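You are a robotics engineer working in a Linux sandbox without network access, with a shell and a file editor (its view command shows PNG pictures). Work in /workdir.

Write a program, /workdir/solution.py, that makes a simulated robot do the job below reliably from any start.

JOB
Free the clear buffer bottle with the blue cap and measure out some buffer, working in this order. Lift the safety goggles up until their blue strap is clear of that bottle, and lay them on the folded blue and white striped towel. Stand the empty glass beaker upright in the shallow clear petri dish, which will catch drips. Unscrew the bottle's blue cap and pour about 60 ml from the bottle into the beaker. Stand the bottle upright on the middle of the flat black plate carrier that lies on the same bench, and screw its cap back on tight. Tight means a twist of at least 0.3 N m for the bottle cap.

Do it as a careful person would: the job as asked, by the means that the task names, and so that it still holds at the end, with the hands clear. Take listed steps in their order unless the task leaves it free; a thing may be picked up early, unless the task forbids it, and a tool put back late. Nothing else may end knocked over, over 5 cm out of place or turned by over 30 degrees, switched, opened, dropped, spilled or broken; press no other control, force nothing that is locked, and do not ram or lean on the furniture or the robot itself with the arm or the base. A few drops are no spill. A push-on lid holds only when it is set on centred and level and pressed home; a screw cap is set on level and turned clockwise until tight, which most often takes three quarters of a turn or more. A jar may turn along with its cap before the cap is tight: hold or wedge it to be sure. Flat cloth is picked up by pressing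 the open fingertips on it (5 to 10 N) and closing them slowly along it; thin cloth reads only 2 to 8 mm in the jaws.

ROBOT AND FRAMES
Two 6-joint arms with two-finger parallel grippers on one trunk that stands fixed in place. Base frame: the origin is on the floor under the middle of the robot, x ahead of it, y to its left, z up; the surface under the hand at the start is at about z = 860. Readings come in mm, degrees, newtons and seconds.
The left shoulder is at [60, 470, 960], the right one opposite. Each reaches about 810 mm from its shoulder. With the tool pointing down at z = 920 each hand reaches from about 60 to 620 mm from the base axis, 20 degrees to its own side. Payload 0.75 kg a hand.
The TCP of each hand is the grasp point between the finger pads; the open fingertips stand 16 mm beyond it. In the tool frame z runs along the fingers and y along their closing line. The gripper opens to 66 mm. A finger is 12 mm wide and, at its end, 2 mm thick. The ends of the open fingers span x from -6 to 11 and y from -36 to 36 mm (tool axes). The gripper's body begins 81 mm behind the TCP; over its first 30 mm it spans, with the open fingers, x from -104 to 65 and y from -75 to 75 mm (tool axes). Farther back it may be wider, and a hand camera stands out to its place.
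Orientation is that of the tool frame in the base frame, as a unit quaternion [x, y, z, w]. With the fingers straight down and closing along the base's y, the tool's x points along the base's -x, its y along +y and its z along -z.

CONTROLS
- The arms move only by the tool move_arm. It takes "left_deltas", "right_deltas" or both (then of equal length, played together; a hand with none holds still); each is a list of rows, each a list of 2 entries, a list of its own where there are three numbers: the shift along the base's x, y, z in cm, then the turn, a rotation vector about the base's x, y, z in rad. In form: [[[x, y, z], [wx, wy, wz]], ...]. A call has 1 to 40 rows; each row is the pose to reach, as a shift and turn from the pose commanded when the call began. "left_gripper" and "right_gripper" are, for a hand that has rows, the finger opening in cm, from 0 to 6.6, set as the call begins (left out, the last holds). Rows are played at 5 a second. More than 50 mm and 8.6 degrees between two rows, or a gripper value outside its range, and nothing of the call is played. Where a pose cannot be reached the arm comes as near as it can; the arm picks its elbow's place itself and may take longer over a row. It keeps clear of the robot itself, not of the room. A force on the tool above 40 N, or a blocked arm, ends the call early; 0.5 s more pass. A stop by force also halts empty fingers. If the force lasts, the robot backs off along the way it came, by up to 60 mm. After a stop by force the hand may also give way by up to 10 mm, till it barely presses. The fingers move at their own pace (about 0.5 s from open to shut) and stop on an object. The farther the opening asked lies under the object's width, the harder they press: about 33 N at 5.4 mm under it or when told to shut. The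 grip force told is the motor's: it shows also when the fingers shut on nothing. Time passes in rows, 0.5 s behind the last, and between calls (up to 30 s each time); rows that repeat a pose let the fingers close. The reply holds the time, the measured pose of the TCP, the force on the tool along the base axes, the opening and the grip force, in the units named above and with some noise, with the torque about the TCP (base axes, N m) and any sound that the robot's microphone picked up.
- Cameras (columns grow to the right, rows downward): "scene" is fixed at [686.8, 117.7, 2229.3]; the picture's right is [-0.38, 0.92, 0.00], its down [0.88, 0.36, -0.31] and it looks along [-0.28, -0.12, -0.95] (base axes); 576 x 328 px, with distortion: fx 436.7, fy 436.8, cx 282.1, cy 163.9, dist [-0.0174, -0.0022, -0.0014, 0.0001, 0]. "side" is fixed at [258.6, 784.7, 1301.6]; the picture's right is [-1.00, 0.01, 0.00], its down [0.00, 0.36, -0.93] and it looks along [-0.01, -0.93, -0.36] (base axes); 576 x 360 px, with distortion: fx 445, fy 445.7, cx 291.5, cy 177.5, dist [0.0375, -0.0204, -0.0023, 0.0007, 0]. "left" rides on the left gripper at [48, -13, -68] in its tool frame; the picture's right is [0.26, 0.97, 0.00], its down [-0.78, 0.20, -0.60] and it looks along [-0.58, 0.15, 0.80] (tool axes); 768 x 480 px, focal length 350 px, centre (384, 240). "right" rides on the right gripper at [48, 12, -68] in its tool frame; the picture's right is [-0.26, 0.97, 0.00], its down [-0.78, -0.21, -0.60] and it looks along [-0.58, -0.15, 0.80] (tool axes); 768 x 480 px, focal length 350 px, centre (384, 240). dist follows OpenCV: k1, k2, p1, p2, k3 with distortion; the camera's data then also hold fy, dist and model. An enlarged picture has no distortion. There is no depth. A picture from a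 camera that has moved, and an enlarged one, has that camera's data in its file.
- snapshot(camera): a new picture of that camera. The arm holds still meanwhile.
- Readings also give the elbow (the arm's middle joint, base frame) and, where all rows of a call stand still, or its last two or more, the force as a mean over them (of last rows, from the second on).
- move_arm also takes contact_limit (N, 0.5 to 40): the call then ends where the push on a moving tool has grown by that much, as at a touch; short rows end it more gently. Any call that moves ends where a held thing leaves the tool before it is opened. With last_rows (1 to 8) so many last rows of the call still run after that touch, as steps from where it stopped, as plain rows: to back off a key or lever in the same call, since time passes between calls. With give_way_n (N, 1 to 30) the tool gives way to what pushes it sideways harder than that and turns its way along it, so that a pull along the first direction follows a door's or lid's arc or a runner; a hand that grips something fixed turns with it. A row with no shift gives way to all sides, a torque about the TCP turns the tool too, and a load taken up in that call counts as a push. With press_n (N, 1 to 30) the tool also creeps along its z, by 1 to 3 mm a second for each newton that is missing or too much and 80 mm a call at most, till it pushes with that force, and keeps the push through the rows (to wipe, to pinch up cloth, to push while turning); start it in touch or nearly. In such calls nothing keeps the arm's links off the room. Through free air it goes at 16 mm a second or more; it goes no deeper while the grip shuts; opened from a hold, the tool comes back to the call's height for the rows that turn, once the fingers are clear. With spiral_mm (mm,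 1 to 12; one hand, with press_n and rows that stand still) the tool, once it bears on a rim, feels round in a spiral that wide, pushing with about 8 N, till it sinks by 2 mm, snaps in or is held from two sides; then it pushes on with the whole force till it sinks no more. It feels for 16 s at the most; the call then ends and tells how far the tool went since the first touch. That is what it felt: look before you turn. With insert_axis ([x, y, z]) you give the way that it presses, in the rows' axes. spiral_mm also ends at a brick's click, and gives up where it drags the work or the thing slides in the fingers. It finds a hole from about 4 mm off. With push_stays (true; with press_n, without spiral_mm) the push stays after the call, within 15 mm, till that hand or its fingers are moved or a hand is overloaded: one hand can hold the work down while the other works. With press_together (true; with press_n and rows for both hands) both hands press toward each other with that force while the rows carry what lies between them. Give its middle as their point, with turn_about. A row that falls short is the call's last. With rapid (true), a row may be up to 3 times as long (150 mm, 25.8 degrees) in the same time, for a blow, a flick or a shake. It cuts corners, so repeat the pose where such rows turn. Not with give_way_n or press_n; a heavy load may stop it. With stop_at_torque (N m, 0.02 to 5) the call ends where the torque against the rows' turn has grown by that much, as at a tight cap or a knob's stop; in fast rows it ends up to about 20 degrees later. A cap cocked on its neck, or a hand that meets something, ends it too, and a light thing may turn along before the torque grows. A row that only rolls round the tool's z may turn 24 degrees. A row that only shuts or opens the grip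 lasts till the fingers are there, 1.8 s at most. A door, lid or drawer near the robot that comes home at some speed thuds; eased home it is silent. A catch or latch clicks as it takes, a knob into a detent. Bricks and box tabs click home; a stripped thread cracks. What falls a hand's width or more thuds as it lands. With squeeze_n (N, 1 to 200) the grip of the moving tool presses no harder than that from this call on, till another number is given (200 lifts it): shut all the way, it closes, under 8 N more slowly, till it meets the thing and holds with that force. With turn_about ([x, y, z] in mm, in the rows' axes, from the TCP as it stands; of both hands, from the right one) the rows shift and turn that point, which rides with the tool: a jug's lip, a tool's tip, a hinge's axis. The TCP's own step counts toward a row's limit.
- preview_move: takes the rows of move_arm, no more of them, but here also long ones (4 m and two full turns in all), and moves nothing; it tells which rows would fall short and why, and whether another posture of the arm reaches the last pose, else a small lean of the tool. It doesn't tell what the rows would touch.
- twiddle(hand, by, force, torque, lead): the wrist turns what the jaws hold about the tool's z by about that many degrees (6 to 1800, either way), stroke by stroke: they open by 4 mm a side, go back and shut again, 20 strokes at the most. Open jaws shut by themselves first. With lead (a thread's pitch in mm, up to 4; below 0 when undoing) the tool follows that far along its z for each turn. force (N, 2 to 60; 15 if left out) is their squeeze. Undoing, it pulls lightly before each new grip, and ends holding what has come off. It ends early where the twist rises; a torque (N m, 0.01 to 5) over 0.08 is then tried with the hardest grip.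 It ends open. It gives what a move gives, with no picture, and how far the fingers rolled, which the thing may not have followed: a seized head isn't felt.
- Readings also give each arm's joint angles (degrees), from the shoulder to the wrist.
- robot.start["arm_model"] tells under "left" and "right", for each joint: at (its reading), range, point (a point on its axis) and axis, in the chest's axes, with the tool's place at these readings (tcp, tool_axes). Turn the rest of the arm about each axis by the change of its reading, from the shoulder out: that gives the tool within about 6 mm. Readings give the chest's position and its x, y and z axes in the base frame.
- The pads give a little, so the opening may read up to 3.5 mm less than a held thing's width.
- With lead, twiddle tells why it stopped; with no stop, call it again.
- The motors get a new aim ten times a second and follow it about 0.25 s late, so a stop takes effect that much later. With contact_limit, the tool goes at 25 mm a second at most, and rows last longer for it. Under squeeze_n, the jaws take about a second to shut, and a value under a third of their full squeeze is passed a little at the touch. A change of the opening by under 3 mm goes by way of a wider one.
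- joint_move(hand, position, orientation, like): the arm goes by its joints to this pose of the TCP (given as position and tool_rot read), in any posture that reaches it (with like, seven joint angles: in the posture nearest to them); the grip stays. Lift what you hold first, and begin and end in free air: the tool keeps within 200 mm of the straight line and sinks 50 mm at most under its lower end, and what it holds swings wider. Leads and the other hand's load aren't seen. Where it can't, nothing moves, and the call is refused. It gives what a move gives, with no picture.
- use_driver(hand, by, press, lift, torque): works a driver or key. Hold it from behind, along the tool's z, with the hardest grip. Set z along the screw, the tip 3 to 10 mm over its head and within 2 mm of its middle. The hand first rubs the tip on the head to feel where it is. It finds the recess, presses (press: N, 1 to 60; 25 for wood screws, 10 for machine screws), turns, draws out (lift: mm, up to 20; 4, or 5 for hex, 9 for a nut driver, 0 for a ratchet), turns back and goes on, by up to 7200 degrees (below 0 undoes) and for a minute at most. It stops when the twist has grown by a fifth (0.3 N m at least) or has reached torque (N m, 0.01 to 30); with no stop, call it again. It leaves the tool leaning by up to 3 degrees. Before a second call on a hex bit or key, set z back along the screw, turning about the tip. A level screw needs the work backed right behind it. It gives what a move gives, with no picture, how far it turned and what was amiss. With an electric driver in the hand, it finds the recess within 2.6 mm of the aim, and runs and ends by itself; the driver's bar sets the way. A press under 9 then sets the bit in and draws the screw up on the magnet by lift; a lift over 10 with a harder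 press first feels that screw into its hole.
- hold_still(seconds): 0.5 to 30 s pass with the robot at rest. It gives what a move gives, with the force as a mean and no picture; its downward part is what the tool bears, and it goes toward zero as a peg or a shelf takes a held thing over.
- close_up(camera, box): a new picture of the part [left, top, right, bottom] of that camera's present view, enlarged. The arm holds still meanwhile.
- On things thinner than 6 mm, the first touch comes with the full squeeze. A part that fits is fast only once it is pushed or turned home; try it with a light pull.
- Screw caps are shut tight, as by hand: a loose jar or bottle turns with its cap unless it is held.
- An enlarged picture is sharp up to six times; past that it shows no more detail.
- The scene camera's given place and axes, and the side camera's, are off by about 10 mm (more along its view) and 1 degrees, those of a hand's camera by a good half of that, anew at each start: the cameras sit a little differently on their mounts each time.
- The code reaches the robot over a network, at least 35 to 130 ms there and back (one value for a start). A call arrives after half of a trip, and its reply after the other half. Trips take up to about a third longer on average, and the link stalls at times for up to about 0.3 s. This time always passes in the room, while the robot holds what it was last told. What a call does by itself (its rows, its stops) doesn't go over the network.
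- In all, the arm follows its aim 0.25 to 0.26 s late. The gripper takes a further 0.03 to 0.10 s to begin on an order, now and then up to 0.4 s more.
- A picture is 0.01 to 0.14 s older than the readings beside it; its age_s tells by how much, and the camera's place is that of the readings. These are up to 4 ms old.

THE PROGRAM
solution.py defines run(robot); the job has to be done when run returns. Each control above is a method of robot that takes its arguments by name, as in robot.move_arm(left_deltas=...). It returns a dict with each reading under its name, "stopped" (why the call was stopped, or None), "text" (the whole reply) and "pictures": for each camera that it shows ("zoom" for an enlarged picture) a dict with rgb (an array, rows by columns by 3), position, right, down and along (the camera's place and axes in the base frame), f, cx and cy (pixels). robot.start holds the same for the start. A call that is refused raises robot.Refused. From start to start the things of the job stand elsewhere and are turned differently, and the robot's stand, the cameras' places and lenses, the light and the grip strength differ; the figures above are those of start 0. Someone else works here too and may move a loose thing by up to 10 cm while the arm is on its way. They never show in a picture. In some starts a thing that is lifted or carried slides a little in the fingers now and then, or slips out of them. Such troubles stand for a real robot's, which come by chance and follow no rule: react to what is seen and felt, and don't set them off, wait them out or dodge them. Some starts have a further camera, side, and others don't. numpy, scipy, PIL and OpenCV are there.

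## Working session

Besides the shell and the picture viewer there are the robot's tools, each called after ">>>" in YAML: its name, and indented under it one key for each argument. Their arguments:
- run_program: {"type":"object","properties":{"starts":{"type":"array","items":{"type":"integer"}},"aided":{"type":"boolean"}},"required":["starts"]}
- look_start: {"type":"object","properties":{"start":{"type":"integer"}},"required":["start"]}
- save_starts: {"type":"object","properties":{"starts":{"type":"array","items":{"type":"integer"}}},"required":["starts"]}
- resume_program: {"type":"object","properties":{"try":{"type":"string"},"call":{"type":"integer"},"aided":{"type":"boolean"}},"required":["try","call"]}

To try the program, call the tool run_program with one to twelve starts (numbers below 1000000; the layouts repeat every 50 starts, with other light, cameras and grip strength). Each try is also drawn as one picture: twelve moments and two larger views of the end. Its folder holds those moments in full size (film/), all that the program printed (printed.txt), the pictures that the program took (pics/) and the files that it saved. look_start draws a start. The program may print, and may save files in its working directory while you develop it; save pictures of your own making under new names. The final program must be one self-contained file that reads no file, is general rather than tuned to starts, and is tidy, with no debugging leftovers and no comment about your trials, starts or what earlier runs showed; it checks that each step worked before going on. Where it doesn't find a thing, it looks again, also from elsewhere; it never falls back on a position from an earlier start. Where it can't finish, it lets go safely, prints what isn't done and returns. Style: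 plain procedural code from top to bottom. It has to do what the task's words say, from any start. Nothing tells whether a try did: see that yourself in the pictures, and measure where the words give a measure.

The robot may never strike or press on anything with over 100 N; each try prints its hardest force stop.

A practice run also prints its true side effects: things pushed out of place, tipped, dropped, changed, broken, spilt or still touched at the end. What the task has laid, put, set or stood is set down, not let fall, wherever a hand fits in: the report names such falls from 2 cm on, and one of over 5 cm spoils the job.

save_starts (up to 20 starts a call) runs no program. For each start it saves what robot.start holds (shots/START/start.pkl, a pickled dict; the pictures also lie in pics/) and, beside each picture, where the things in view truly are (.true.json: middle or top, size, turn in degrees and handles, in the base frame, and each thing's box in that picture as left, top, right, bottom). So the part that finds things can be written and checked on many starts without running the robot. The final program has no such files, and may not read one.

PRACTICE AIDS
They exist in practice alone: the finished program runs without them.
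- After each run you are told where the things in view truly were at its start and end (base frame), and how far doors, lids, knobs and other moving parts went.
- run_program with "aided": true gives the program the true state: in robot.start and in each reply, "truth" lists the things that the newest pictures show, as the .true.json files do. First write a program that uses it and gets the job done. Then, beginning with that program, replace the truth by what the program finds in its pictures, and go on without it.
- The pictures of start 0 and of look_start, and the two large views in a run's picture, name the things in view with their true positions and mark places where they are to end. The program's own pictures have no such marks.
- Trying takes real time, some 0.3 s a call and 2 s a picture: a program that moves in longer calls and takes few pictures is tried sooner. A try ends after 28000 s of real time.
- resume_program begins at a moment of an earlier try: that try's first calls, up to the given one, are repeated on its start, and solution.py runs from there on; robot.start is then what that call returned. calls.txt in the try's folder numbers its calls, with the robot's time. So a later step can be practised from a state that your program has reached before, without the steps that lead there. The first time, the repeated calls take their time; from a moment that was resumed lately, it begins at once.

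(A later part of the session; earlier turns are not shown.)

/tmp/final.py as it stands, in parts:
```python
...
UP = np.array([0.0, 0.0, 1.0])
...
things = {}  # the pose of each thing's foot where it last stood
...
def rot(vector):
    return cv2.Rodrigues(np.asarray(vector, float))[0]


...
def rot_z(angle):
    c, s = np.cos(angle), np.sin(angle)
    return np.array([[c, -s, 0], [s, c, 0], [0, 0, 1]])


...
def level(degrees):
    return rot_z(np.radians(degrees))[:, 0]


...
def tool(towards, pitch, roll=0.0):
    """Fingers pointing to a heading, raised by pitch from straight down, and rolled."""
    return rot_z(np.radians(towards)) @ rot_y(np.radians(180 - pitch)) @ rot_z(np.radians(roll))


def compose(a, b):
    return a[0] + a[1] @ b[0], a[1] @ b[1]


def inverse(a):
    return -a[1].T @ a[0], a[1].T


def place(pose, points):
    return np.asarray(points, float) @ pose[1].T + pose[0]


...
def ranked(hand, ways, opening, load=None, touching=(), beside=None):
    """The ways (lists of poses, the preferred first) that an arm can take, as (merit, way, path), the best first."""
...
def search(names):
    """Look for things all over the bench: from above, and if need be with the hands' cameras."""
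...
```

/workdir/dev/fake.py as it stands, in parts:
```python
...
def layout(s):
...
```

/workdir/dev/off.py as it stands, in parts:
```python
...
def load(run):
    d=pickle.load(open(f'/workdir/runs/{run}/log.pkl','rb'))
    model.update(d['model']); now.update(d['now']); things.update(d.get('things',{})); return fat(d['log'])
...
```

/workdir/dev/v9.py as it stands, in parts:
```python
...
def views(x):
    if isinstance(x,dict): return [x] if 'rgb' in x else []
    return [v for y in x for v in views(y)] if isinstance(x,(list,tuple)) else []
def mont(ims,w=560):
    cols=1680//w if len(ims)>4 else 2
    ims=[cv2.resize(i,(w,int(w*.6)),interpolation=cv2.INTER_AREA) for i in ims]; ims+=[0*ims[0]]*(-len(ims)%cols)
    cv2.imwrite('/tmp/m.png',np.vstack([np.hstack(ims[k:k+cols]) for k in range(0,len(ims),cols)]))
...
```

>>> run_program:
  starts: [75,79,81,82,83,87,135,88,128,136]
  aided: true

```text
start 75: the program ran to its end; ended at 666 s after 340 calls; force stops 0; side effects: none; picture: runs/047_start75/film.png
truly, at the start (base frame, mm): safety goggles middle [365.0, 50.0, 897.0], turned -90.0 degrees; blotting towel top [268.0, -263.0, 876.0], turned -89.0 degrees; lab beaker middle [276.0, 284.0, 907.0], turned -6.0 degrees; petri dish top [430.0, 290.0, 864.0], turned -174.0 degrees; buffer bottle middle [375.0, 50.0, 934.0], turned -90.0 degrees; bench carrier top [571.0, -228.0, 884.0], turned -51.0 degrees; bottle cap middle [375.0, 50.0, 1003.0], turned -90.0 degrees; petri dish middle [430.0, 290.0, 867.0], turned -174.0 degrees; blotting towel middle [268.0, -263.0, 868.0], turned -89.0 degrees; plate lid middle [570.0, 170.0, 872.0], turned -6.0 degrees; microplate middle [570.0, 170.0, 867.0], turned -6.0 degrees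; teaching block middle [550.0, -610.0, 877.0], turned -82.0 degrees; plate nest middle [570.0, 360.0, 872.0], turned -90.0 degrees; bench plate reader open key middle [671.0, -278.0, 1042.0], slid to -0.0 (shut 0.0, open 3.0); incubator door middle [728.0, -527.0, 1034.0], turned to 0.0 degrees (shut 0.0, open 115.0)
truly, at the end (base frame, mm): safety goggles middle [269.0, -255.0, 914.0], turned -87.0 degrees; blotting towel top [268.0, -263.0, 876.0], turned -89.0 degrees; lab beaker middle [429.0, 290.0, 911.0], turned 11.0 degrees; petri dish top [430.0, 290.0, 864.0], turned -174.0 degrees; buffer bottle middle [559.0, -215.0, 958.0], turned -103.0 degrees; bench carrier top [560.0, -215.0, 884.0], turned -50.0 degrees
truly, parts that move: bench plate reader open key slides from 0 (shut) to 3 (open) mm: -0 at the start, -0 to -0 on the way, -0 at the end; incubator door turns from 0 (shut) to 115 (open) degrees: 0 at the start, 0 to 0 on the way, 0 at the end; barcode scan key slides from 0 (shut) to 3 (open) mm: -0 at the start, -0 to -0 on the way, -0 at the end; dispenser wash key slides from 0 (shut) to 3 (open) mm: -0 at the start, -0 to -0 on the way, -0 at the end; bench plate reader read key slides from 0 (shut) to 3 (open) mm: -0 at the start, -0 to -0 on the way, -0 at the end; bench plate reader tray slides from 0 (shut) to 190 (open) mm: 0 at the start, 0 to 0 on the way, 0 at the end; incubator heat key slides from 0 (shut) to 3 (open) mm: -0 at the start, -0 to -0 on the way, -0 at the end; incubator power switch turns from -22 (shut) to 22 (open) degrees: 22 at the start, 22 to 22 on the way, 22 at the end
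The beaker holds about 63 ml.

start 79: the program ran to its end; ended at 734 s after 398 calls; force stops 0; side effects: none; picture: runs/047_start79/film.png
truly, at the start (base frame, mm): safety goggles middle [365.0, 100.0, 897.0], turned -90.0 degrees; blotting towel top [295.0, -85.0, 876.0], turned 88.0 degrees; lab beaker middle [322.0, 380.0, 907.0], turned -108.0 degrees; petri dish top [447.0, 277.0, 864.0], turned 115.0 degrees; buffer bottle middle [375.0, 100.0, 934.0], turned -90.0 degrees; bench carrier top [550.0, -178.0, 884.0], turned 129.0 degrees; bottle cap middle [375.0, 100.0, 1003.0], turned -90.0 degrees; petri dish middle [447.0, 277.0, 867.0], turned 115.0 degrees; teaching block middle [550.0, -560.0, 877.0], turned -82.0 degrees; incubator door middle [728.0, -477.0, 1034.0], turned to 0.0 degrees (shut 0.0, open 115.0); plate lid middle [570.0, 220.0, 872.0], turned -6.0 degrees
truly, at the end (base frame, mm): safety goggles middle [301.0, -81.0, 914.0], turned -116.0 degrees; blotting towel top [295.0, -85.0, 876.0], turned 88.0 degrees; lab beaker middle [449.0, 275.0, 911.0], turned -94.0 degrees; petri dish top [447.0, 276.0, 864.0], turned 115.0 degrees; buffer bottle middle [545.0, -164.0, 958.0], turned -108.0 degrees; bench carrier top [545.0, -166.0, 884.0], turned 128.0 degrees
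truly, parts that move: incubator door turns from 0 (shut) to 115 (open) degrees: 0 at the start, 0 to 0 on the way, 0 at the end; barcode scan key slides from 0 (shut) to 3 (open) mm: -0 at the start, -0 to -0 on the way, -0 at the end; bench plate reader open key slides from 0 (shut) to 3 (open) mm: -0 at the start, -0 to -0 on the way, -0 at the end; bench plate reader read key slides from 0 (shut) to 3 (open) mm: -0 at the start, -0 to -0 on the way, -0 at the end; bench plate reader tray slides from 0 (shut) to 190 (open) mm: 0 at the start, 0 to 0 on the way, 0 at the end; dispenser wash key slides from 0 (shut) to 3 (open) mm: -0 at the start, -0 to -0 on the way, -0 at the end; dispenser fill key slides from 0 (shut) to 3 (open) mm: -0 at the start, -0 to -0 on the way, -0 at the end; shaker speed dial turns from 0 (shut) to 180 (open) degrees: 0 at the start, 0 to 0 on the way, 0 at the end
move_beaker: the beaker is not to be seen
The beaker holds about 58 ml.

start 81: the program ran to its end; ended at 223 s after 141 calls; force stops 0; side effects: none; picture: runs/047_start81/film.png
truly, at the start (base frame, mm): safety goggles middle [365.0, 0.0, 897.0], turned -90.0 degrees; blotting towel top [288.0, -245.0, 876.0], turned -31.0 degrees; lab beaker middle [305.0, 218.0, 907.0], turned 95.0 degrees; petri dish top [444.0, 160.0, 864.0], turned 33.0 degrees; buffer bottle middle [375.0, 0.0, 934.0], turned -90.0 degrees; bench carrier top [550.0, -191.0, 884.0], turned 104.0 degrees; bottle cap middle [375.0, 0.0, 1003.0], turned -90.0 degrees; petri dish middle [444.0, 160.0, 867.0], turned 33.0 degrees; blotting towel middle [288.0, -245.0, 868.0], turned -31.0 degrees; bench plate reader open key middle [671.0, -328.0, 1042.0], slid to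 -0.0 (shut 0.0, open 3.0); plate lid middle [570.0, 120.0, 872.0], turned -6.0 degrees; microplate middle [570.0, 120.0, 867.0], turned -6.0 degrees; teaching block middle [550.0, -660.0, 877.0], turned -82.0 degrees; bench plate reader read key middle [671.0, -334.0, 945.0], slid to -0.0 (shut 0.0, open 3.0)
truly, at the end (base frame, mm): safety goggles middle [365.0, 0.0, 897.0], turned -90.0 degrees; blotting towel top [288.0, -245.0, 876.0], turned -31.0 degrees; lab beaker middle [305.0, 218.0, 907.0], turned 95.0 degrees; petri dish top [444.0, 160.0, 864.0], turned 33.0 degrees; buffer bottle middle [375.0, 0.0, 934.0], turned -90.0 degrees; bench carrier top [550.0, -191.0, 884.0], turned 104.0 degrees; bottle cap middle [375.0, 0.0, 1003.0], turned -90.0 degrees; plate carrier middle [545.0, -192.0, 875.0], turned 104.0 degrees; blotting towel middle [288.0, -245.0, 868.0], turned -31.0 degrees; petri dish middle [444.0, 160.0, 867.0], turned 33.0 degrees; plate lid middle [570.0, 120.0, 872.0], turned -6.0 degrees; microplate middle [570.0, 120.0, 867.0], turned -6.0 degrees; bench plate reader open key middle [671.0, -328.0, 1042.0], slid to -0.0 (shut 0.0, open 3.0); bench plate reader tray middle [775.0, -177.0, 924.0], slid to 0.0 (shut 0.0, open 190.0); plate nest middle [570.0, 310.0, 872.0], turned -90.0 degrees
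truly, parts that move: bench plate reader open key slides from 0 (shut) to 3 (open) mm: -0 at the start, -0 to -0 on the way, -0 at the end; bench plate reader read key slides from 0 (shut) to 3 (open) mm: -0 at the start, -0 to -0 on the way, -0 at the end; barcode scan key slides from 0 (shut) to 3 (open) mm: -0 at the start, -0 to -0 on the way, -0 at the end; dispenser wash key slides from 0 (shut) to 3 (open) mm: -0 at the start, -0 to -0 on the way, -0 at the end; dispenser fill key slides from 0 (shut) to 3 (open) mm: -0 at the start, -0 to -0 on the way, -0 at the end; bench plate reader tray slides from 0 (shut) to 190 (open) mm: 0 at the start, 0 to 0 on the way, 0 at the end; incubator door turns from 0 (shut) to 115 (open) degrees: 0 at the start, 0 to 0 on the way, 0 at the end
move_goggles: the goggles is not to be seen
move_goggles: the goggles is not to be seen
move_goggles: the goggles is not to be seen
move_goggles: the goggles is not to be seen
move_goggles: the goggles is not to be seen
move_goggles: the goggles is not to be seen

start 82: the program ran to its end; ended at 631 s after 326 calls; force stops 0; side effects: none; picture: runs/047_start82/film.png
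truly, at the start (base frame, mm): safety goggles middle [365.0, 50.0, 897.0], turned -90.0 degrees; blotting towel top [306.0, -267.0, 876.0], turned -149.0 degrees; lab beaker middle [277.0, 241.0, 907.0], turned 137.0 degrees; petri dish top [399.0, 258.0, 864.0], turned 67.0 degrees; buffer bottle middle [375.0, 50.0, 934.0], turned -90.0 degrees; bench carrier top [535.0, -99.0, 884.0], turned 17.0 degrees; bottle cap middle [375.0, 50.0, 1003.0], turned -90.0 degrees; petri dish middle [399.0, 258.0, 867.0], turned 67.0 degrees; blotting towel middle [306.0, -267.0, 868.0], turned -149.0 degrees; teaching block middle [550.0, -610.0, 877.0], turned -82.0 degrees; plate lid middle [570.0, 170.0, 872.0], turned -6.0 degrees; microplate middle [570.0, 170.0, 867.0], turned -6.0 degrees; bench plate reader open key middle [671.0, -278.0, 1042.0], slid to -0.0 (shut 0.0, open 3.0); incubator door middle [728.0, -527.0, 1034.0], turned to 0.0 degrees (shut 0.0, open 115.0)
truly, at the end (base frame, mm): safety goggles middle [310.0, -262.0, 913.0], turned -56.0 degrees; blotting towel top [306.0, -267.0, 876.0], turned -149.0 degrees; lab beaker middle [402.0, 256.0, 911.0], turned 147.0 degrees; petri dish top [399.0, 258.0, 864.0], turned 67.0 degrees; buffer bottle middle [538.0, -99.0, 958.0], turned -103.0 degrees; bench carrier top [535.0, -99.0, 884.0], turned 17.0 degrees
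truly, parts that move: bench plate reader open key slides from 0 (shut) to 3 (open) mm: -0 at the start, -0 to -0 on the way, -0 at the end; incubator door turns from 0 (shut) to 115 (open) degrees: 0 at the start, 0 to 0 on the way, 0 at the end; barcode scan key slides from 0 (shut) to 3 (open) mm: -0 at the start, -0 to -0 on the way, -0 at the end; dispenser wash key slides from 0 (shut) to 3 (open) mm: -0 at the start, -0 to -0 on the way, -0 at the end; bench plate reader read key slides from 0 (shut) to 3 (open) mm: -0 at the start, -0 to -0 on the way, -0 at the end; bench plate reader tray slides from 0 (shut) to 190 (open) mm: 0 at the start, 0 to 0 on the way, 0 at the end; dispenser fill key slides from 0 (shut) to 3 (open) mm: -0 at the start, -0 to -0 on the way, -0 at the end
The beaker holds about 59 ml.

start 83: the program ran to its end; ended at 700 s after 368 calls; force stops 0; side effects: none; picture: runs/047_start83/film.png
truly, at the start (base frame, mm): safety goggles middle [365.0, 50.0, 897.0], turned -90.0 degrees; blotting towel top [282.0, -188.0, 876.0], turned -54.0 degrees; lab beaker middle [370.0, 315.0, 907.0], turned 122.0 degrees; petri dish top [421.0, 206.0, 864.0], turned -90.0 degrees; buffer bottle middle [375.0, 50.0, 934.0], turned -90.0 degrees; bench carrier top [564.0, -118.0, 884.0], turned -81.0 degrees; bottle cap middle [375.0, 50.0, 1003.0], turned -90.0 degrees; petri dish middle [421.0, 206.0, 867.0], turned -90.0 degrees; teaching block middle [550.0, -610.0, 877.0], turned -82.0 degrees; blotting towel middle [282.0, -188.0, 868.0], turned -54.0 degrees; plate lid middle [570.0, 170.0, 872.0], turned -6.0 degrees; microplate middle [570.0, 170.0, 867.0], turned -6.0 degrees; bench plate reader open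 key middle [671.0, -278.0, 1042.0], slid to -0.0 (shut 0.0, open 3.0); plate nest middle [570.0, 360.0, 872.0], turned -90.0 degrees; incubator door middle [728.0, -527.0, 1034.0], turned to 0.0 degrees (shut 0.0, open 115.0)
truly, at the end (base frame, mm): safety goggles middle [272.0, -171.0, 914.0], turned -83.0 degrees; blotting towel top [282.0, -188.0, 876.0], turned -54.0 degrees; lab beaker middle [422.0, 203.0, 911.0], turned 111.0 degrees; petri dish top [421.0, 206.0, 864.0], turned -90.0 degrees; buffer bottle middle [564.0, -102.0, 958.0], turned -102.0 degrees; bench carrier top [561.0, -109.0, 884.0], turned -80.0 degrees
truly, parts that move: bench plate reader open key slides from 0 (shut) to 3 (open) mm: -0 at the start, -0 to -0 on the way, -0 at the end; incubator door turns from 0 (shut) to 115 (open) degrees: 0 at the start, 0 to 0 on the way, 0 at the end; barcode scan key slides from 0 (shut) to 3 (open) mm: -0 at the start, -0 to -0 on the way, -0 at the end; dispenser wash key slides from 0 (shut) to 3 (open) mm: -0 at the start, -0 to -0 on the way, -0 at the end; bench plate reader read key slides from 0 (shut) to 3 (open) mm: -0 at the start, -0 to -0 on the way, -0 at the end; bench plate reader tray slides from 0 (shut) to 190 (open) mm: 0 at the start, 0 to 0 on the way, 0 at the end; dispenser fill key slides from 0 (shut) to 3 (open) mm: -0 at the start, -0 to -0 on the way, -0 at the end
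The beaker holds about 58 ml.

start 87: the program ran to its end; ended at 663 s after 343 calls; force stops 0; side effects: none; picture: runs/047_start87/film.png
truly, at the start (base frame, mm): safety goggles middle [365.0, -50.0, 897.0], turned -90.0 degrees; blotting towel top [299.0, -285.0, 876.0], turned 3.0 degrees; lab beaker middle [254.0, 224.0, 907.0], turned -77.0 degrees; petri dish top [411.0, 125.0, 864.0], turned 127.0 degrees; buffer bottle middle [375.0, -50.0, 934.0], turned -90.0 degrees; bench carrier top [562.0, -310.0, 884.0], turned -1.0 degrees; bottle cap middle [375.0, -50.0, 1003.0], turned -90.0 degrees; blotting towel middle [299.0, -285.0, 868.0], turned 3.0 degrees; microplate middle [580.0, 420.0, 867.0], turned -95.0 degrees; petri dish middle [411.0, 125.0, 867.0], turned 127.0 degrees; microplate middle [590.0, 550.0, 867.0], turned -86.0 degrees; plate lid middle [550.0, 690.0, 864.0], turned -80.0 degrees; plate nest middle [570.0, 260.0, 872.0], turned -90.0 degrees
truly, at the end (base frame, mm): safety goggles middle [290.0, -286.0, 914.0], turned -87.0 degrees; blotting towel top [299.0, -285.0, 876.0], turned 3.0 degrees; lab beaker middle [411.0, 119.0, 911.0], turned -58.0 degrees; petri dish top [411.0, 121.0, 864.0], turned 127.0 degrees; buffer bottle middle [561.0, -295.0, 958.0], turned -109.0 degrees; bench carrier top [557.0, -294.0, 884.0], turned -2.0 degrees
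truly, parts that move: dispenser wash key slides from 0 (shut) to 3 (open) mm: -0 at the start, -0 to -0 on the way, -0 at the end; barcode scan key slides from 0 (shut) to 3 (open) mm: -0 at the start, -0 to -0 on the way, -0 at the end; dispenser fill key slides from 0 (shut) to 3 (open) mm: -0 at the start, -0 to -0 on the way, -0 at the end; bench plate reader open key slides from 0 (shut) to 3 (open) mm: -0 at the start, -0 to -0 on the way, -0 at the end; bench plate reader tray slides from 0 (shut) to 190 (open) mm: 0 at the start, 0 to 0 on the way, 0 at the end; bench plate reader read key slides from 0 (shut) to 3 (open) mm: -0 at the start, -0 to -0 on the way, -0 at the end; incubator door turns from 0 (shut) to 115 (open) degrees: 0 at the start, 0 to 0 on the way, 0 at the end
The beaker holds about 57 ml.

start 135: the program ran to its end; ended at 160 s after 128 calls; force stops 0; side effects: safety goggles was let fall 5 cm into its place; picture: runs/047_start135/film.png
truly, at the start (base frame, mm): safety goggles middle [465.0, -50.0, 897.0], turned -90.0 degrees; blotting towel top [404.0, -312.0, 876.0], turned -140.0 degrees; lab beaker middle [388.0, 94.0, 907.0], turned -5.0 degrees; petri dish top [511.0, 107.0, 864.0], turned 31.0 degrees; buffer bottle middle [475.0, -50.0, 934.0], turned -90.0 degrees; bench carrier top [653.0, -260.0, 884.0], turned -129.0 degrees; bottle cap middle [475.0, -50.0, 1003.0], turned -90.0 degrees; blotting towel middle [404.0, -312.0, 868.0], turned -140.0 degrees
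truly, at the end (base frame, mm): safety goggles middle [448.0, -42.0, 897.0], turned -88.0 degrees; blotting towel top [404.0, -312.0, 876.0], turned -140.0 degrees; lab beaker middle [388.0, 94.0, 907.0], turned -5.0 degrees; petri dish top [511.0, 107.0, 864.0], turned 31.0 degrees; buffer bottle middle [476.0, -49.0, 934.0], turned -93.0 degrees; bench carrier top [653.0, -260.0, 884.0], turned -129.0 degrees
truly, parts that move: bench plate reader open key slides from 0 (shut) to 3 (open) mm: -0 at the start, -0 to -0 on the way, -0 at the end; bench plate reader read key slides from 0 (shut) to 3 (open) mm: -0 at the start, -0 to -0 on the way, -0 at the end; bench plate reader tray slides from 0 (shut) to 190 (open) mm: 0 at the start, 0 to 0 on the way, 0 at the end
move_goggles: the right arm was stopped in row 11 (right hand): the held thing left the tool; the commanded pose is now the measured one
move_goggles: the right arm finds no free way
move_goggles: the right arm finds no free way
move_goggles: the right arm finds no free way
move_goggles: the right arm finds no free way
move_goggles: the right arm finds no free way

start 88: the program ran to its end; ended at 644 s after 333 calls; force stops 0; side effects: none; picture: runs/047_start88/film.png
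truly, at the start (base frame, mm): safety goggles middle [365.0, 100.0, 897.0], turned -90.0 degrees; blotting towel top [327.0, -160.0, 876.0], turned 111.0 degrees; lab beaker middle [229.0, 365.0, 907.0], turned 100.0 degrees; petri dish top [329.0, 248.0, 864.0], turned 1.0 degrees; buffer bottle middle [375.0, 100.0, 934.0], turned -90.0 degrees; bench carrier top [569.0, -69.0, 884.0], turned -69.0 degrees; bottle cap middle [375.0, 100.0, 1003.0], turned -90.0 degrees; petri dish middle [329.0, 248.0, 867.0], turned 1.0 degrees; teaching block middle [550.0, -560.0, 877.0], turned -82.0 degrees; blotting towel middle [327.0, -160.0, 868.0], turned 111.0 degrees; plate lid middle [570.0, 220.0, 872.0], turned -6.0 degrees; microplate middle [570.0, 220.0, 867.0], turned -6.0 degrees; plate nest middle [570.0, 410.0, 872.0], turned -90.0 degrees; incubator door middle [728.0, -477.0, 1034.0], turned to 0.0 degrees (shut 0.0, open 115.0)
truly, at the end (base frame, mm): safety goggles middle [332.0, -155.0, 913.0], turned -74.0 degrees; blotting towel top [327.0, -160.0, 876.0], turned 111.0 degrees; lab beaker middle [329.0, 244.0, 911.0], turned 95.0 degrees; petri dish top [329.0, 247.0, 864.0], turned 1.0 degrees; buffer bottle middle [570.0, -70.0, 958.0], turned -139.0 degrees; bench carrier top [569.0, -69.0, 884.0], turned -69.0 degrees
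truly, parts that move: incubator door turns from 0 (shut) to 115 (open) degrees: 0 at the start, 0 to 0 on the way, 0 at the end; barcode scan key slides from 0 (shut) to 3 (open) mm: -0 at the start, -0 to -0 on the way, -0 at the end; bench plate reader open key slides from 0 (shut) to 3 (open) mm: -0 at the start, -0 to -0 on the way, -0 at the end; bench plate reader tray slides from 0 (shut) to 190 (open) mm: 0 at the start, 0 to 0 on the way, 0 at the end; dispenser wash key slides from 0 (shut) to 3 (open) mm: -0 at the start, -0 to -0 on the way, -0 at the end; dispenser fill key slides from 0 (shut) to 3 (open) mm: -0 at the start, -0 to -0 on the way, -0 at the end; bench plate reader read key slides from 0 (shut) to 3 (open) mm: -0 at the start, -0 to -0 on the way, -0 at the end; incubator power switch turns from -22 (shut) to 22 (open) degrees: 22 at the start, 22 to 22 on the way, 22 at the end
The beaker holds about 60 ml.

start 128: the program ran to its end; ended at 785 s after 389 calls; force stops 0; side effects: none; picture: runs/047_start128/film.png
truly, at the start (base frame, mm): safety goggles middle [465.0, -50.0, 897.0], turned -90.0 degrees; blotting towel top [402.0, -336.0, 876.0], turned -63.0 degrees; lab beaker middle [384.0, 196.0, 907.0], turned 21.0 degrees; petri dish top [522.0, 148.0, 864.0], turned -44.0 degrees; buffer bottle middle [475.0, -50.0, 934.0], turned -90.0 degrees; bench carrier top [640.0, -276.0, 884.0], turned 109.0 degrees; bottle cap middle [475.0, -50.0, 1003.0], turned -90.0 degrees; petri dish middle [522.0, 148.0, 867.0], turned -44.0 degrees; blotting towel middle [402.0, -336.0, 868.0], turned -63.0 degrees
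truly, at the end (base frame, mm): safety goggles middle [400.0, -331.0, 914.0], turned -80.0 degrees; blotting towel top [402.0, -336.0, 876.0], turned -63.0 degrees; lab beaker middle [526.0, 143.0, 911.0], turned 16.0 degrees; petri dish top [524.0, 147.0, 864.0], turned -44.0 degrees; buffer bottle middle [635.0, -261.0, 958.0], turned -90.0 degrees; bench carrier top [633.0, -262.0, 884.0], turned 110.0 degrees
truly, parts that move: bench plate reader open key slides from 0 (shut) to 3 (open) mm: -0 at the start, -0 to -0 on the way, -0 at the end; bench plate reader read key slides from 0 (shut) to 3 (open) mm: -0 at the start, -0 to -0 on the way, -0 at the end; bench plate reader tray slides from 0 (shut) to 190 (open) mm: 0 at the start, 0 to 0 on the way, 0 at the end; incubator door turns from 0 (shut) to 115 (open) degrees: 0 at the start, 0 to 0 on the way, 0 at the end
The beaker holds about 61 ml.

start 136: the program ran to its end; ended at 732 s after 389 calls; force stops 0; side effects: none; picture: runs/047_start136/film.png
truly, at the start (base frame, mm): safety goggles middle [415.0, 100.0, 897.0], turned -90.0 degrees; blotting towel top [390.0, -105.0, 876.0], turned 92.0 degrees; lab beaker middle [326.0, 297.0, 907.0], turned 22.0 degrees; petri dish top [477.0, 345.0, 864.0], turned -3.0 degrees; buffer bottle middle [425.0, 100.0, 934.0], turned -90.0 degrees; bench carrier top [599.0, -155.0, 884.0], turned -19.0 degrees; bottle cap middle [425.0, 100.0, 1003.0], turned -90.0 degrees; petri dish middle [477.0, 345.0, 867.0], turned -3.0 degrees; teaching block middle [600.0, -560.0, 877.0], turned -82.0 degrees
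truly, at the end (base frame, mm): safety goggles middle [380.0, -107.0, 914.0], turned -97.0 degrees; blotting towel top [390.0, -105.0, 876.0], turned 92.0 degrees; lab beaker middle [475.0, 342.0, 911.0], turned 35.0 degrees; petri dish top [477.0, 345.0, 864.0], turned -3.0 degrees; buffer bottle middle [593.0, -137.0, 958.0], turned -109.0 degrees; bench carrier top [591.0, -142.0, 884.0], turned -17.0 degrees
truly, parts that move: barcode scan key slides from 0 (shut) to 3 (open) mm: -0 at the start, -0 to -0 on the way, -0 at the end; bench plate reader open key slides from 0 (shut) to 3 (open) mm: -0 at the start, -0 to -0 on the way, -0 at the end; bench plate reader read key slides from 0 (shut) to 3 (open) mm: -0 at the start, -0 to -0 on the way, -0 at the end; incubator door turns from 0 (shut) to 115 (open) degrees: 0 at the start, 0 to 0 on the way, 0 at the end; bench plate reader tray slides from 0 (shut) to 190 (open) mm: 0 at the start, 0 to 0 on the way, 0 at the end; dispenser wash key slides from 0 (shut) to 3 (open) mm: -0 at the start, -0 to -0 on the way, -0 at the end; dispenser volume dial turns from 0 (shut) to 180 (open) degrees: 0 at the start, 0 to 0 on the way, 0 at the end; incubator power switch turns from -22 (shut) to 22 (open) degrees: 22 at the start, 22 to 22 on the way, 22 at the end
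The beaker holds about 59 ml.
```

```bash
cd /workdir; grep -a -v " cal " runs/047_start81/debug.txt | cut -c1-190 | head -30; echo; grep -a -v " cal " runs/047_start135/debug.txt | cut -c1-190 | head -32; echo; grep -a -B9 -A16 retry runs/047_start79/debug.txt | cut -c1-170; cat dev/v9.py | head -30
```

```text
  -8.8   0.5  -0.6  -0.3]
  -8.1   0.6  -0.6  -0.3]
[60] shared [np.int64(1598), np.int64(586), np.int64(526)]
[60] locate bottle 0.88 [373.72   1.52 860.  ] 0.0 ['scene', 'scene', 'scene'] true ([375.0, 0.0, 934.0], -90.0, 0)
[60] locate dish 0.76 [441.97 164.28 860.  ] 0.0 ['scene', 'scene', 'scene'] true None
[60] locate beaker 0.64 [301.66 221.36 860.  ] 0.0 ['scene', 'scene', 'scene'] true ([305.0, 218.0, 907.0], 95.0, 0)
[60] locate carrier 0.85 [ 549.54 -189.15  860.  ] 194.0 ['scene', 'scene', 'scene'] true ([550.0, -191.0, 884.0], 104.0, None)
[60] locate goggles 0.81 [362.87   2.23 860.  ] 1.0 ['scene', 'scene', 'scene'] true ([365.0, 0.0, 897.0], -90.0, 1)
[60] locate towel 0.89 [ 288.99 -244.62  860.  ] -32.00538635253906 ['scene', 'scene', 'scene'] true None
[60] cpu 24.6
[60] MARK prepare call 57
[93] locate goggles 0.3 [363.29   8.08 860.  ] 348.0 ['scene'] true ([365.0, 0.0, 897.0], -90.0, 1)
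[93] locate goggles 0.31 [362.93   4.7  860.  ] -3.0 ['scene'] true ([365.0, 0.0, 897.0], -90.0, 1)
[93] retry move_goggles the goggles is not to be seen 
[108] locate towel 0.88 [ 288.99 -244.62  860.  ] -32.00538635253906 ['scene'] true None
[108] locate bottle 0.9 [373.62   1.4  860.  ] 0.0 ['scene'] true ([375.0, 0.0, 934.0], -90.0, 0)
[108] locate beaker 0.73 [302.05 221.02 860.  ] 0.0 ['scene'] true ([305.0, 218.0, 907.0], 95.0, 0)
[108] locate carrier 0.9 [ 549.54 -189.12  860.  ] 194.0 ['scene'] true ([550.0, -191.0, 884.0], 104.0, None)
[108] locate goggles 0.87 [363.1    2.66 860.  ] -1.0 ['scene'] true ([365.0, 0.0, 897.0], -90.0, 1)
[108] locate dish 0.9 [442.41 161.95 860.  ] 0.0 ['scene'] true None
[119] locate goggles 0.27 [363.41   6.79 860.  ] 351.0 ['scene'] true ([365.0, 0.0, 897.0], -90.0, 1)
[119] locate goggles 0.28 [363.41   1.83 860.  ] 18.0 ['scene'] true ([365.0, 0.0, 897.0], -90.0, 1)
[119] retry move_goggles the goggles is not to be seen 
[134] locate towel 0.88 [ 288.99 -244.62  860.  ] -32.00538635253906 ['scene'] true None
[134] locate bottle 0.9 [373.62   1.38 860.  ] 0.0 ['scene'] true ([375.0, 0.0, 934.0], -90.0, 0)
[134] locate beaker 0.71 [301.94 221.13 860.  ] 0.0 ['scene'] true ([305.0, 218.0, 907.0], 95.0, 0)
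[134] locate carrier 0.9 [ 549.54 -189.12  860.  ] 194.0 ['scene'] true ([550.0, -191.0, 884.0], 104.0, None)
[134] locate goggles 0.87 [363.11   2.7  860.  ] -1.0 ['scene'] true ([365.0, 0.0, 897.0], -90.0, 1)
[134] locate dish 0.9 [442.53 161.99 860.  ] 0.0 ['scene'] true None
[144] locate goggles 0.22 [361.54  10.38 860.  ] 307.0 ['scene'] true ([365.0, 0.0, 897.0], -90.0, 1)

[58] shared [np.int64(1515), np.int64(475), np.int64(351)]
[58] locate bottle 0.9 [470.06 -50.02 860.  ] 0.0 ['scene', 'scene', 'scene'] true ([475.0, -50.0, 934.0], -90.0, 0)
[58] locate dish 0.78 [504.95 108.43 860.  ] 0.0 ['scene', 'scene', 'scene'] true None
[58] locate beaker 0.7 [384.06  91.93 860.  ] 0.0 ['scene', 'scene', 'scene'] true ([388.0, 94.0, 907.0], -5.0, 0)
[58] locate carrier 0.9 [ 649.89 -259.08  860.  ] 321.0 ['scene', 'scene', 'scene'] true ([653.0, -260.0, 884.0], -129.0, None)
[58] locate goggles 0.79 [459.7  -50.63 860.  ] 1.0 ['scene', 'scene', 'scene'] true ([465.0, -50.0, 897.0], -90.0, 1)
[58] locate towel 0.94 [ 403.67 -312.27  860.  ] -50.82633972167969 ['scene', 'scene', 'scene'] true None
[58] cpu 24.6
[58] MARK prepare call 57
[90] locate goggles 0.6 [459.96 -47.21 860.  ] 355.0 ['scene'] true ([465.0, -50.0, 897.0], -90.0, 1)
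[98] take goggles 4.6 [-0.2 -0.6 -1.1  0.1 -0.3  0.4] true-model [6.5 2.  1.2] tilt true 16 model 14.3
[101] STOP move_arm stopped in row 11 (right hand): the held thing left the tool; the commanded pose is now the measured one
[101] retry move_goggles the right arm was stopped in row 11 (right hand): the held thing left the tool; the commanded pose is now the measured one 
[104] lost goggles [458.92 -44.47 963.18] ([448.0, -42.0, 897.0], -88.0, 1)
[115] locate carrier 0.93 [ 649.92 -259.05  860.  ] 321.0 ['scene'] true ([653.0, -260.0, 884.0], -129.0, None)
[115] locate beaker 0.73 [383.81  92.17 860.  ] 0.0 ['scene'] true ([388.0, 94.0, 907.0], -5.0, 0)
[115] locate dish 0.92 [504.8 107.5 860. ] 0.0 ['scene'] true None
[115] locate bottle 0.94 [471.18 -48.81 860.  ] 0.0 ['scene'] true ([476.0, -49.0, 934.0], -93.0, 0)
[115] locate towel 0.93 [ 403.67 -312.27  860.  ] -50.82633972167969 ['scene'] true None
[115] locate goggles 0.83 [443.04 -43.48 860.  ] 5.0 ['scene'] true ([448.0, -42.0, 897.0], -88.0, 1)
[115] locate goggles 0.8 [442.76 -42.9  860.  ] 3.0 ['scene'] true ([448.0, -42.0, 897.0], -88.0, 1)
[120] retry move_goggles the right arm finds no free way 
[126] locate carrier 0.93 [ 649.92 -259.05  860.  ] 321.0 ['scene'] true ([653.0, -260.0, 884.0], -129.0, None)
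[126] locate beaker 0.73 [383.81  92.15 860.  ] 0.0 ['scene'] true ([388.0, 94.0, 907.0], -5.0, 0)
[126] locate dish 0.92 [505.15 107.32 860.  ] 0.0 ['scene'] true None
[126] locate bottle 0.94 [471.23 -48.83 860.  ] 0.0 ['scene'] true ([476.0, -49.0, 934.0], -93.0, 0)
[126] locate towel 0.93 [ 403.67 -312.27  860.  ] -50.82633972167969 ['scene'] true None
[126] locate goggles 0.88 [442.95 -41.96 860.  ] 1.0 ['scene'] true ([448.0, -42.0, 897.0], -88.0, 1)
[130] retry move_goggles the right arm finds no free way 
[136] locate carrier 0.93 [ 649.92 -259.06  860.  ] 321.0 ['scene'] true ([653.0, -260.0, 884.0], -129.0, None)
[136] locate beaker 0.73 [383.81  92.16 860.  ] 0.0 ['scene'] true ([388.0, 94.0, 907.0], -5.0, 0)
[136] locate dish 0.92 [505.21 107.3  860.  ] 0.0 ['scene'] true None

[113] SLID goggles [ 2. -4. -4.] tilt off -1 z 962.0 gap 4.0
[117] over [ 0.5 -0.7  3.4  0.3 -0.3 -0.6] true-model [-3.3  2.7 -1.7] tilt true 2 model 0.4
[119] down [ 0.4 -1.4 -0.6  0.2  0.  -0.4] true-model [-2.9  2.5 -0.6] tilt true 2 model 0.2
[129] locate goggles 0.78 [308.3  -80.18 876.  ] 334.0 ['scene'] true ([301.0, -81.0, 914.0], -116.0, 0)
[129] locate towel 0.64 [303.   -84.25 860.  ] -1.1233025789260862 ['scene'] true None
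[129] cpu 1.6
[129] MARK move_goggles call 79
[135] locate beaker 0.1 [315.41 397.09 860.  ] 0.0 ['left', 'scene'] true ([251.0, 338.0, 907.0], -105.0, 0)
[135] locate beaker 0.42 [256.26 336.07 860.  ] 0.0 ['left', 'scene'] true ([251.0, 338.0, 907.0], -105.0, 0)
[135] retry move_beaker the beaker is not to be seen 
[146] locate dish 0.93 [452.42 278.81 860.  ] 0.0 ['scene'] true None
[146] locate carrier 0.92 [ 557.95 -176.11  860.  ] 219.0 ['scene'] true ([550.0, -178.0, 884.0], 129.0, None)
[146] locate bottle 0.93 [382.46 102.9  860.  ] 0.0 ['scene'] true ([376.0, 102.0, 934.0], -91.0, 0)
[146] locate towel 0.64 [303.   -84.25 860.  ] -1.123302578926086 ['scene'] true None
[146] locate beaker 0.08 [310.01 372.67 860.  ] 0.0 ['scene'] true ([251.0, 338.0, 907.0], -105.0, 0)
[146] locate beaker 0.69 [256.21 336.19 860.  ] 0.0 ['scene'] true ([251.0, 338.0, 907.0], -105.0, 0)
[146] locate goggles 0.78 [308.4  -79.99 876.  ] 334.0 ['scene'] true ([301.0, -81.0, 914.0], -116.0, 0)
[153] locate beaker 0.7 [255.81 335.98 860.  ] 0.0 ['left', 'scene'] true ([251.0, 338.0, 907.0], -105.0, 0)
[160] take beaker 2.9 [ 0.9  2.3 -0.5 -0.1 -0.1 -0.2] true-model [-3.2 -1.  -0.5] tilt true 0 model 0.0
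[164] locate dish 0.9 [451.95 278.88 860.  ] 0.0 ['left', 'scene'] true ([447.0, 277.0, 867.0], 115.0, 0)
[171] over [-0.8  0.2  3.7 -0.2 -0.1 -0.2] true-model [-3.1 -2.  -0.3] tilt true 0 model 0.2
[172] down [-0.5  0.4 -0.1  0.2 -0.2 -0. ] true-model [-3.6 -1.4 -0.2] tilt true 0 model 0.2
[177] locate beaker 0.73 [452.73 276.25 864.  ] 0.0 ['left', 'scene'] true ([448.0, 278.0, 911.0], -92.0, 0)
[182] locate dish 0.67 [452.38 277.65 860.  ] 0.0 ['scene'] true None
[182] placed 1.4428356351832596 [('lab beaker', [448.0, 278.0, 911.0], -92.0, 0, [864.0, 959.0])]
[182] cpu 3.6
from dev.off import *
def views(x):
    if isinstance(x,dict): return [x] if 'rgb' in x else []
    return [v for y in x for v in views(y)] if isinstance(x,(list,tuple)) else []
def mont(ims,w=560):
    cols=1680//w if len(ims)>4 else 2
    ims=[cv2.resize(i,(w,int(w*.6)),interpolation=cv2.INTER_AREA) for i in ims]; ims+=[0*ims[0]]*(-len(ims)%cols)
    cv2.imwrite('/tmp/m.png',np.vstack([np.hstack(ims[k:k+cols]) for k in range(0,len(ims),cols)]))
if __name__=='__main__':
    L=load(sys.argv[1]); ims=[bgr(v) for t,x in L if t in sys.argv[2].split(',') for v in views(x)]
    mont([ims[i] for i in eval(sys.argv[3])] if len(sys.argv)>3 else ims,int(sys.argv[4]) if len(sys.argv)>4 else 560)
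```

```bash
cd /workdir && ls runs/047_start135/film | head -20; sed -n '60,76p' runs/047_start135/calls.txt | cut -c1-200; python3 - <<'E'
from dev.v9 import *
a=[bgr(v) for t,x in load('047_start135') if t=='look' and x[0]=='goggles' for v in views(x)]
b=[bgr(v) for t,x in load('047_start81') if t=='look' and x[0]=='goggles' for v in views(x)]
mont([a[0],a[1],b[0],b[2]],640)
E
grep -a -h "take goggles" -A1 runs/04*/debug.txt | grep -a -v "^--" | grep -a "take" | awk '{print $4}' | sort -n | tr '\n' ' '
```

```text
00_0s.png
01_11s.png
02_24s.png
03_35s.png
04_48s.png
05_68s.png
06_90s.png
07_101s.png
08_120s.png
09_134s.png
10_150s.png
11_160s.png
60 89.9 s close_up
61 92.8 s move_arm
62 94.4 s move_arm
63 95.8 s move_arm
64 97.1 s move_arm
65 98.5 s move_arm
66 101.2 s move_arm
67 103.3 s hold_still
68 104.2 s move_arm
69 106.4 s move_arm
70 113.0 s move_arm
71 114.0 s move_arm
72 115.1 s move_arm
73 115.3 s close_up
74 116.1 s close_up
75 116.2 s close_up
76 116.3 s close_up
3.4 3.6 3.7 3.7 3.7 3.9 3.9 3.9 3.9 3.9 4.0 4.0 4.0 4.0 4.1 4.1 4.1 4.1 4.2 4.2 4.2 4.2 4.2 4.2 4.2 4.2 4.3 4.3 4.3 4.3 4.3 4.3 4.3 4.3 4.3 4.3 4.3 4.3 4.4 4.4 4.4 4.4 4.4 4.4 4.4 4.4 4.4 4.4 4.5 4.5 4.5 4.5 4.6 4.6 4.6 4.6 4.6 4.7 4.8 4.8 
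```

View /tmp/m.png

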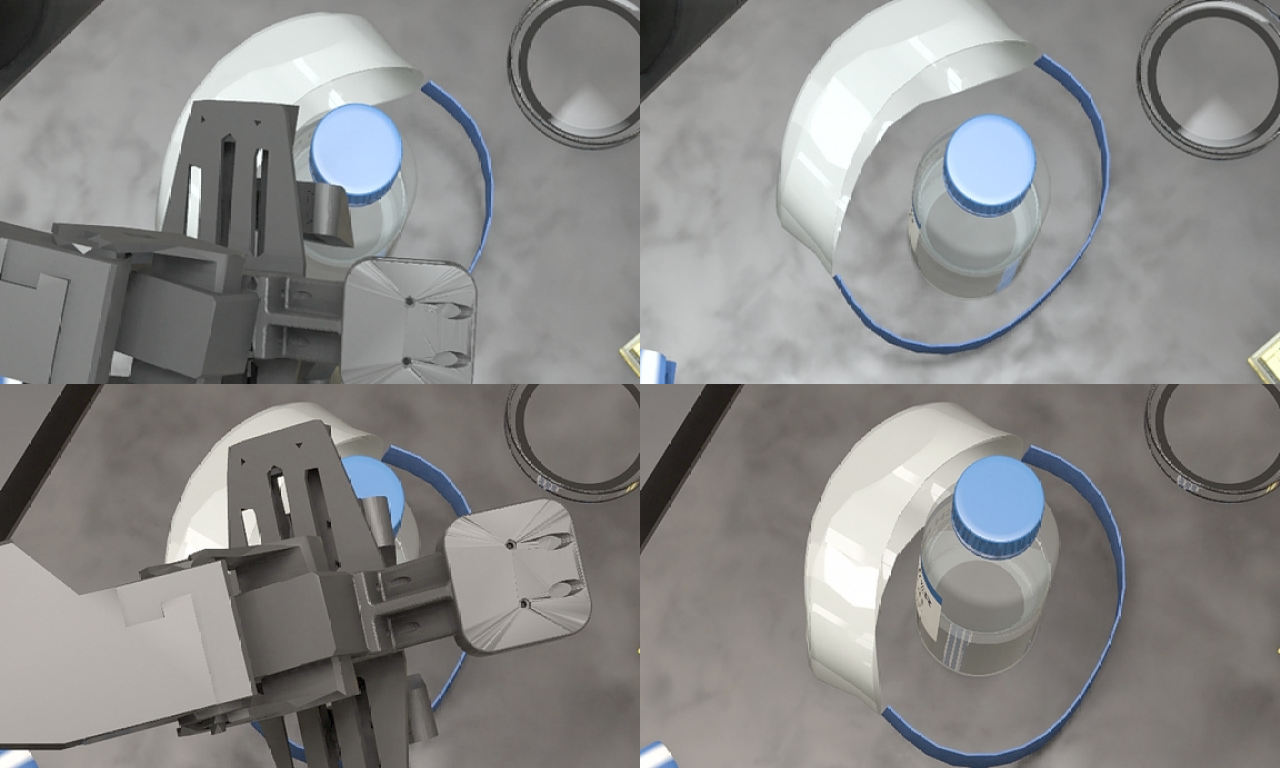

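```bash
cd /workdir && grep -a "cap in hand" runs/04[0-9]*/debug.txt | python3 -c "
import sys,re,numpy as np
for l in sys.stdin:
    m=re.search(r'cap in hand (\S+) \[(.*?)\] (\d+)',l); v=np.array(m[2].split(),float)
    if np.linalg.norm(v)>3.2 or int(m[3])>4: print(l.strip()[5:170])"
cat > /tmp/g.py <<'E'
from dev.fake import *
P={'A':([52.,-63,28.5],42),'B':([22.,-77,38],6),'C':([69.,-38,22],68)}
def ways(pt,leanv):
    for side, turn, pitch, raised in itertools.product((1, -1), (0, 180), (24, 30), (0, 10, 20)):
        point, along = np.array(P[pt][0]) * [1, side, 1], side * P[pt][1]
        lean = rot(np.radians(leanv * side) * level(along))
        poses = [(point + height * UP, lean @ tool(along + turn, pitch + more)) for height, more in ((175 + raised, raised), (60, 0), (0, 0))]
        yield [compose(things["goggles"], pose) for pose in poses]
for s in (35,0,27):
    layout(s); g0=things['goggles']; b=things['bottle'][0]
    print('layout',s,b)
    for bx,by,yaw in [(10,0,0),(28,-7,2),(44,0,0),(-5,0,0),(30,-28,0),(30,28,0),(5,-30,0),(5,30,0),(20,-15,20),(20,-15,-20)]:
        R=rot_z(np.radians(yaw)); things['goggles']=b-R@[bx,by,0],R
        out=[]
        for pt,op,ln in(('A',40,15),('A',26,15),('A',26,24),('B',40,15),('B',26,15),('B',26,24),('C',26,15)):
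            r=ranked('right',ways(pt,ln),op,None,['goggles'])
            out.append('%s%d/%d:%s'%(pt,op,ln,'%.2f%s'%(r[0][0],'R' if place(inverse(things['goggles']),r[0][1][2][0])[1]<0 else 'L') if r else '-----'))
        print((bx,by,yaw),' '.join(out))
E
cp /tmp/g.py dev/g1.py; timeout 500 python3 -m dev.g1
```

```text
040_start53/debug.txt:[475] cap in hand 0.88 [0.4 1.2 0.4] 12 true-model [-2.6 -0.7 -0.6] tilt true 68 model 67.3
040_start53/debug.txt:[489] cap in hand 0.88 [ 2.1  0.4 -0.4] 5 true-model [-2.9 -0.6 -0.1] tilt true 5 model 5.0
042_start72/debug.txt:[505] cap in hand 0.87 [-3.9  0.4 -2.1] 1 true-model [ 2.2 -0.3 -1.3] tilt true 47 model 48.1
044_start101/debug.txt:[520] cap in hand 0.87 [-0.8 -1.2 -3. ] 1 true-model [4.9 0.1 0.2] tilt true 54 model 54.4
044_start61/debug.txt:[502] cap in hand 0.82 [-0.5  0.4 -1.2] 6 true-model [-2.1  0.6 -0.3] tilt true 5 model 5.0
044_start62/debug.txt:[489] cap in hand 0.64 [-0.4 -1.2  2.9] 7 true-model [-1.2 -1.3  4.6] tilt true 46 model 53.5
044_start62/debug.txt:[502] cap in hand 0.8 [-0.5  0.4 -3.8] 8 true-model [-1.6 -2.  -0. ] tilt true 7 model 7.6
045_start50/debug.txt:[528] cap in hand 0.82 [-0.8  0.8 -2.2] 9 true-model [ 2.7 -1.5  0.1] tilt true 42 model 42.2
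046_start68/debug.txt:[526] cap in hand 0.86 [ 0.9 -1.2 -0.5] 6 true-model [ 4.9 -2.3 -1. ] tilt true 56 model 57.2
046_start68/debug.txt:[538] cap in hand 0.83 [-0.5  0.   0.1] 5 true-model [ 0.6  0.6 -0.6] tilt true 7 model 6.0
046_start73/debug.txt:[516] cap in hand 0.85 [ 0.9  0.  -1. ] 9 true-model [-12.9   0.2   0.6] tilt true 46 model 46.6
047_start128/debug.txt:[534] cap in hand 0.68 [-2.2 -0.8  1.8] 22 true-model [-4.7  0.9  1.8] tilt true 51 model 71.7
047_start128/debug.txt:[547] cap in hand 0.73 [-2.6  0.8  1.7] 16 true-model [-3.2 -4.6  0.3] tilt true 21 model 15.5
047_start128/debug.txt:[551] cap in hand 0.79 [ 0.  -0.4 -3.9] 5 true-model [-4.1 -1.  -1.1] tilt true 5 model 5.2
047_start82/debug.txt:[478] cap in hand 0.62 [-1.3 -1.6  6.8] 8 true-model [ 1.8 -3.3  3.3] tilt true 52 model 59.3
047_start82/debug.txt:[489] cap in hand 0.76 [-0.5  0.4 -2.1] 7 true-model [-0.6 -7.  -0.9] tilt true 5 model 6.2
layout 35 [475. -50. 860.]
(10, 0, 0) A40/15:0.35R A26/15:0.61R A26/24:0.81R B40/15:0.25R B26/15:0.25R B26/24:0.75R C26/15:0.40R
(28, -7, 2) A40/15:----- A26/15:0.17R A26/24:0.24R B40/15:0.17R B26/15:0.42R B26/24:0.62R C26/15:-----
(44, 0, 0) A40/15:0.30R A26/15:0.47R A26/24:0.49R B40/15:0.68R B26/15:0.68R B26/24:0.96R C26/15:-----
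(-5, 0, 0) A40/15:0.59R A26/15:0.59R A26/24:0.97R B40/15:----- B26/15:----- B26/24:0.49R C26/15:0.30R
(30, -28, 0) A40/15:----- A26/15:----- A26/24:----- B40/15:----- B26/15:----- B26/24:----- C26/15:-----
(30, 28, 0) A40/15:0.98R A26/15:0.98R A26/24:0.98R B40/15:0.68R B26/15:0.68R B26/24:0.96R C26/15:0.88R
(5, -30, 0) A40/15:----- A26/15:----- A26/24:----- B40/15:----- B26/15:----- B26/24:----- C26/15:-----
(5, 30, 0) A40/15:0.98R A26/15:0.98R A26/24:0.98R B40/15:0.68R B26/15:0.68R B26/24:0.96R C26/15:0.71R
(20, -15, 20) A40/15:----- A26/15:----- A26/24:0.03R B40/15:----- B26/15:----- B26/24:0.18R C26/15:-----
(20, -15, -20) A40/15:----- A26/15:----- A26/24:0.03R B40/15:----- B26/15:----- B26/24:0.18R C26/15:-----
layout 0 [375.  50. 860.]
(10, 0, 0) A40/15:0.35R A26/15:0.61R A26/24:0.81R B40/15:0.25R B26/15:0.25R B26/24:0.75R C26/15:0.41R
(28, -7, 2) A40/15:----- A26/15:0.17R A26/24:0.24R B40/15:0.17R B26/15:0.42R B26/24:0.62R C26/15:-----
(44, 0, 0) A40/15:0.30R A26/15:0.47R A26/24:0.49R B40/15:0.68R B26/15:0.68R B26/24:0.96R C26/15:-----
(-5, 0, 0) A40/15:0.59R A26/15:0.59R A26/24:0.93R B40/15:----- B26/15:----- B26/24:0.49R C26/15:0.36R
(30, -28, 0) A40/15:----- A26/15:----- A26/24:----- B40/15:----- B26/15:----- B26/24:----- C26/15:-----
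(30, 28, 0) A40/15:1.00R A26/15:1.00R A26/24:1.00R B40/15:0.68R B26/15:0.68R B26/24:0.96R C26/15:0.89R
(5, -30, 0) A40/15:----- A26/15:----- A26/24:----- B40/15:----- B26/15:----- B26/24:----- C26/15:-----
(5, 30, 0) A40/15:0.98R A26/15:0.98R A26/24:1.00R B40/15:0.68R B26/15:0.68R B26/24:0.96R C26/15:0.49R
(20, -15, 20) A40/15:----- A26/15:----- A26/24:0.03R B40/15:----- B26/15:----- B26/24:0.18R C26/15:-----
(20, -15, -20) A40/15:----- A26/15:----- A26/24:0.03R B40/15:----- B26/15:----- B26/24:0.18R C26/15:-----
layout 27 [375. 100. 860.]
(10, 0, 0) A40/15:0.35R A26/15:0.60R A26/24:0.80R B40/15:0.25R B26/15:0.25R B26/24:0.75R C26/15:0.21R
(28, -7, 2) A40/15:----- A26/15:0.17R A26/24:0.23R B40/15:0.17R B26/15:0.42R B26/24:0.62R C26/15:-----
(44, 0, 0) A40/15:0.30R A26/15:0.47R A26/24:0.49R B40/15:0.67R B26/15:0.67R B26/24:0.96R C26/15:-----
(-5, 0, 0) A40/15:0.58R A26/15:0.58R A26/24:0.92R B40/15:----- B26/15:----- B26/24:0.49R C26/15:-----
(30, -28, 0) A40/15:----- A26/15:----- A26/24:----- B40/15:----- B26/15:----- B26/24:----- C26/15:-----
(30, 28, 0) A40/15:0.98R A26/15:0.98R A26/24:0.98R B40/15:0.68R B26/15:0.68R B26/24:0.96R C26/15:0.83R
(5, -30, 0) A40/15:----- A26/15:----- A26/24:----- B40/15:----- B26/15:----- B26/24:----- C26/15:-----
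(5, 30, 0) A40/15:0.97R A26/15:0.97R A26/24:0.98R B40/15:0.68R B26/15:0.68R B26/24:0.96R C26/15:0.58R
(20, -15, 20) A40/15:----- A26/15:----- A26/24:0.03R B40/15:----- B26/15:----- B26/24:0.18R C26/15:-----
(20, -15, -20) A40/15:----- A26/15:----- A26/24:0.03R B40/15:----- B26/15:----- B26/24:0.18R C26/15:-----
```

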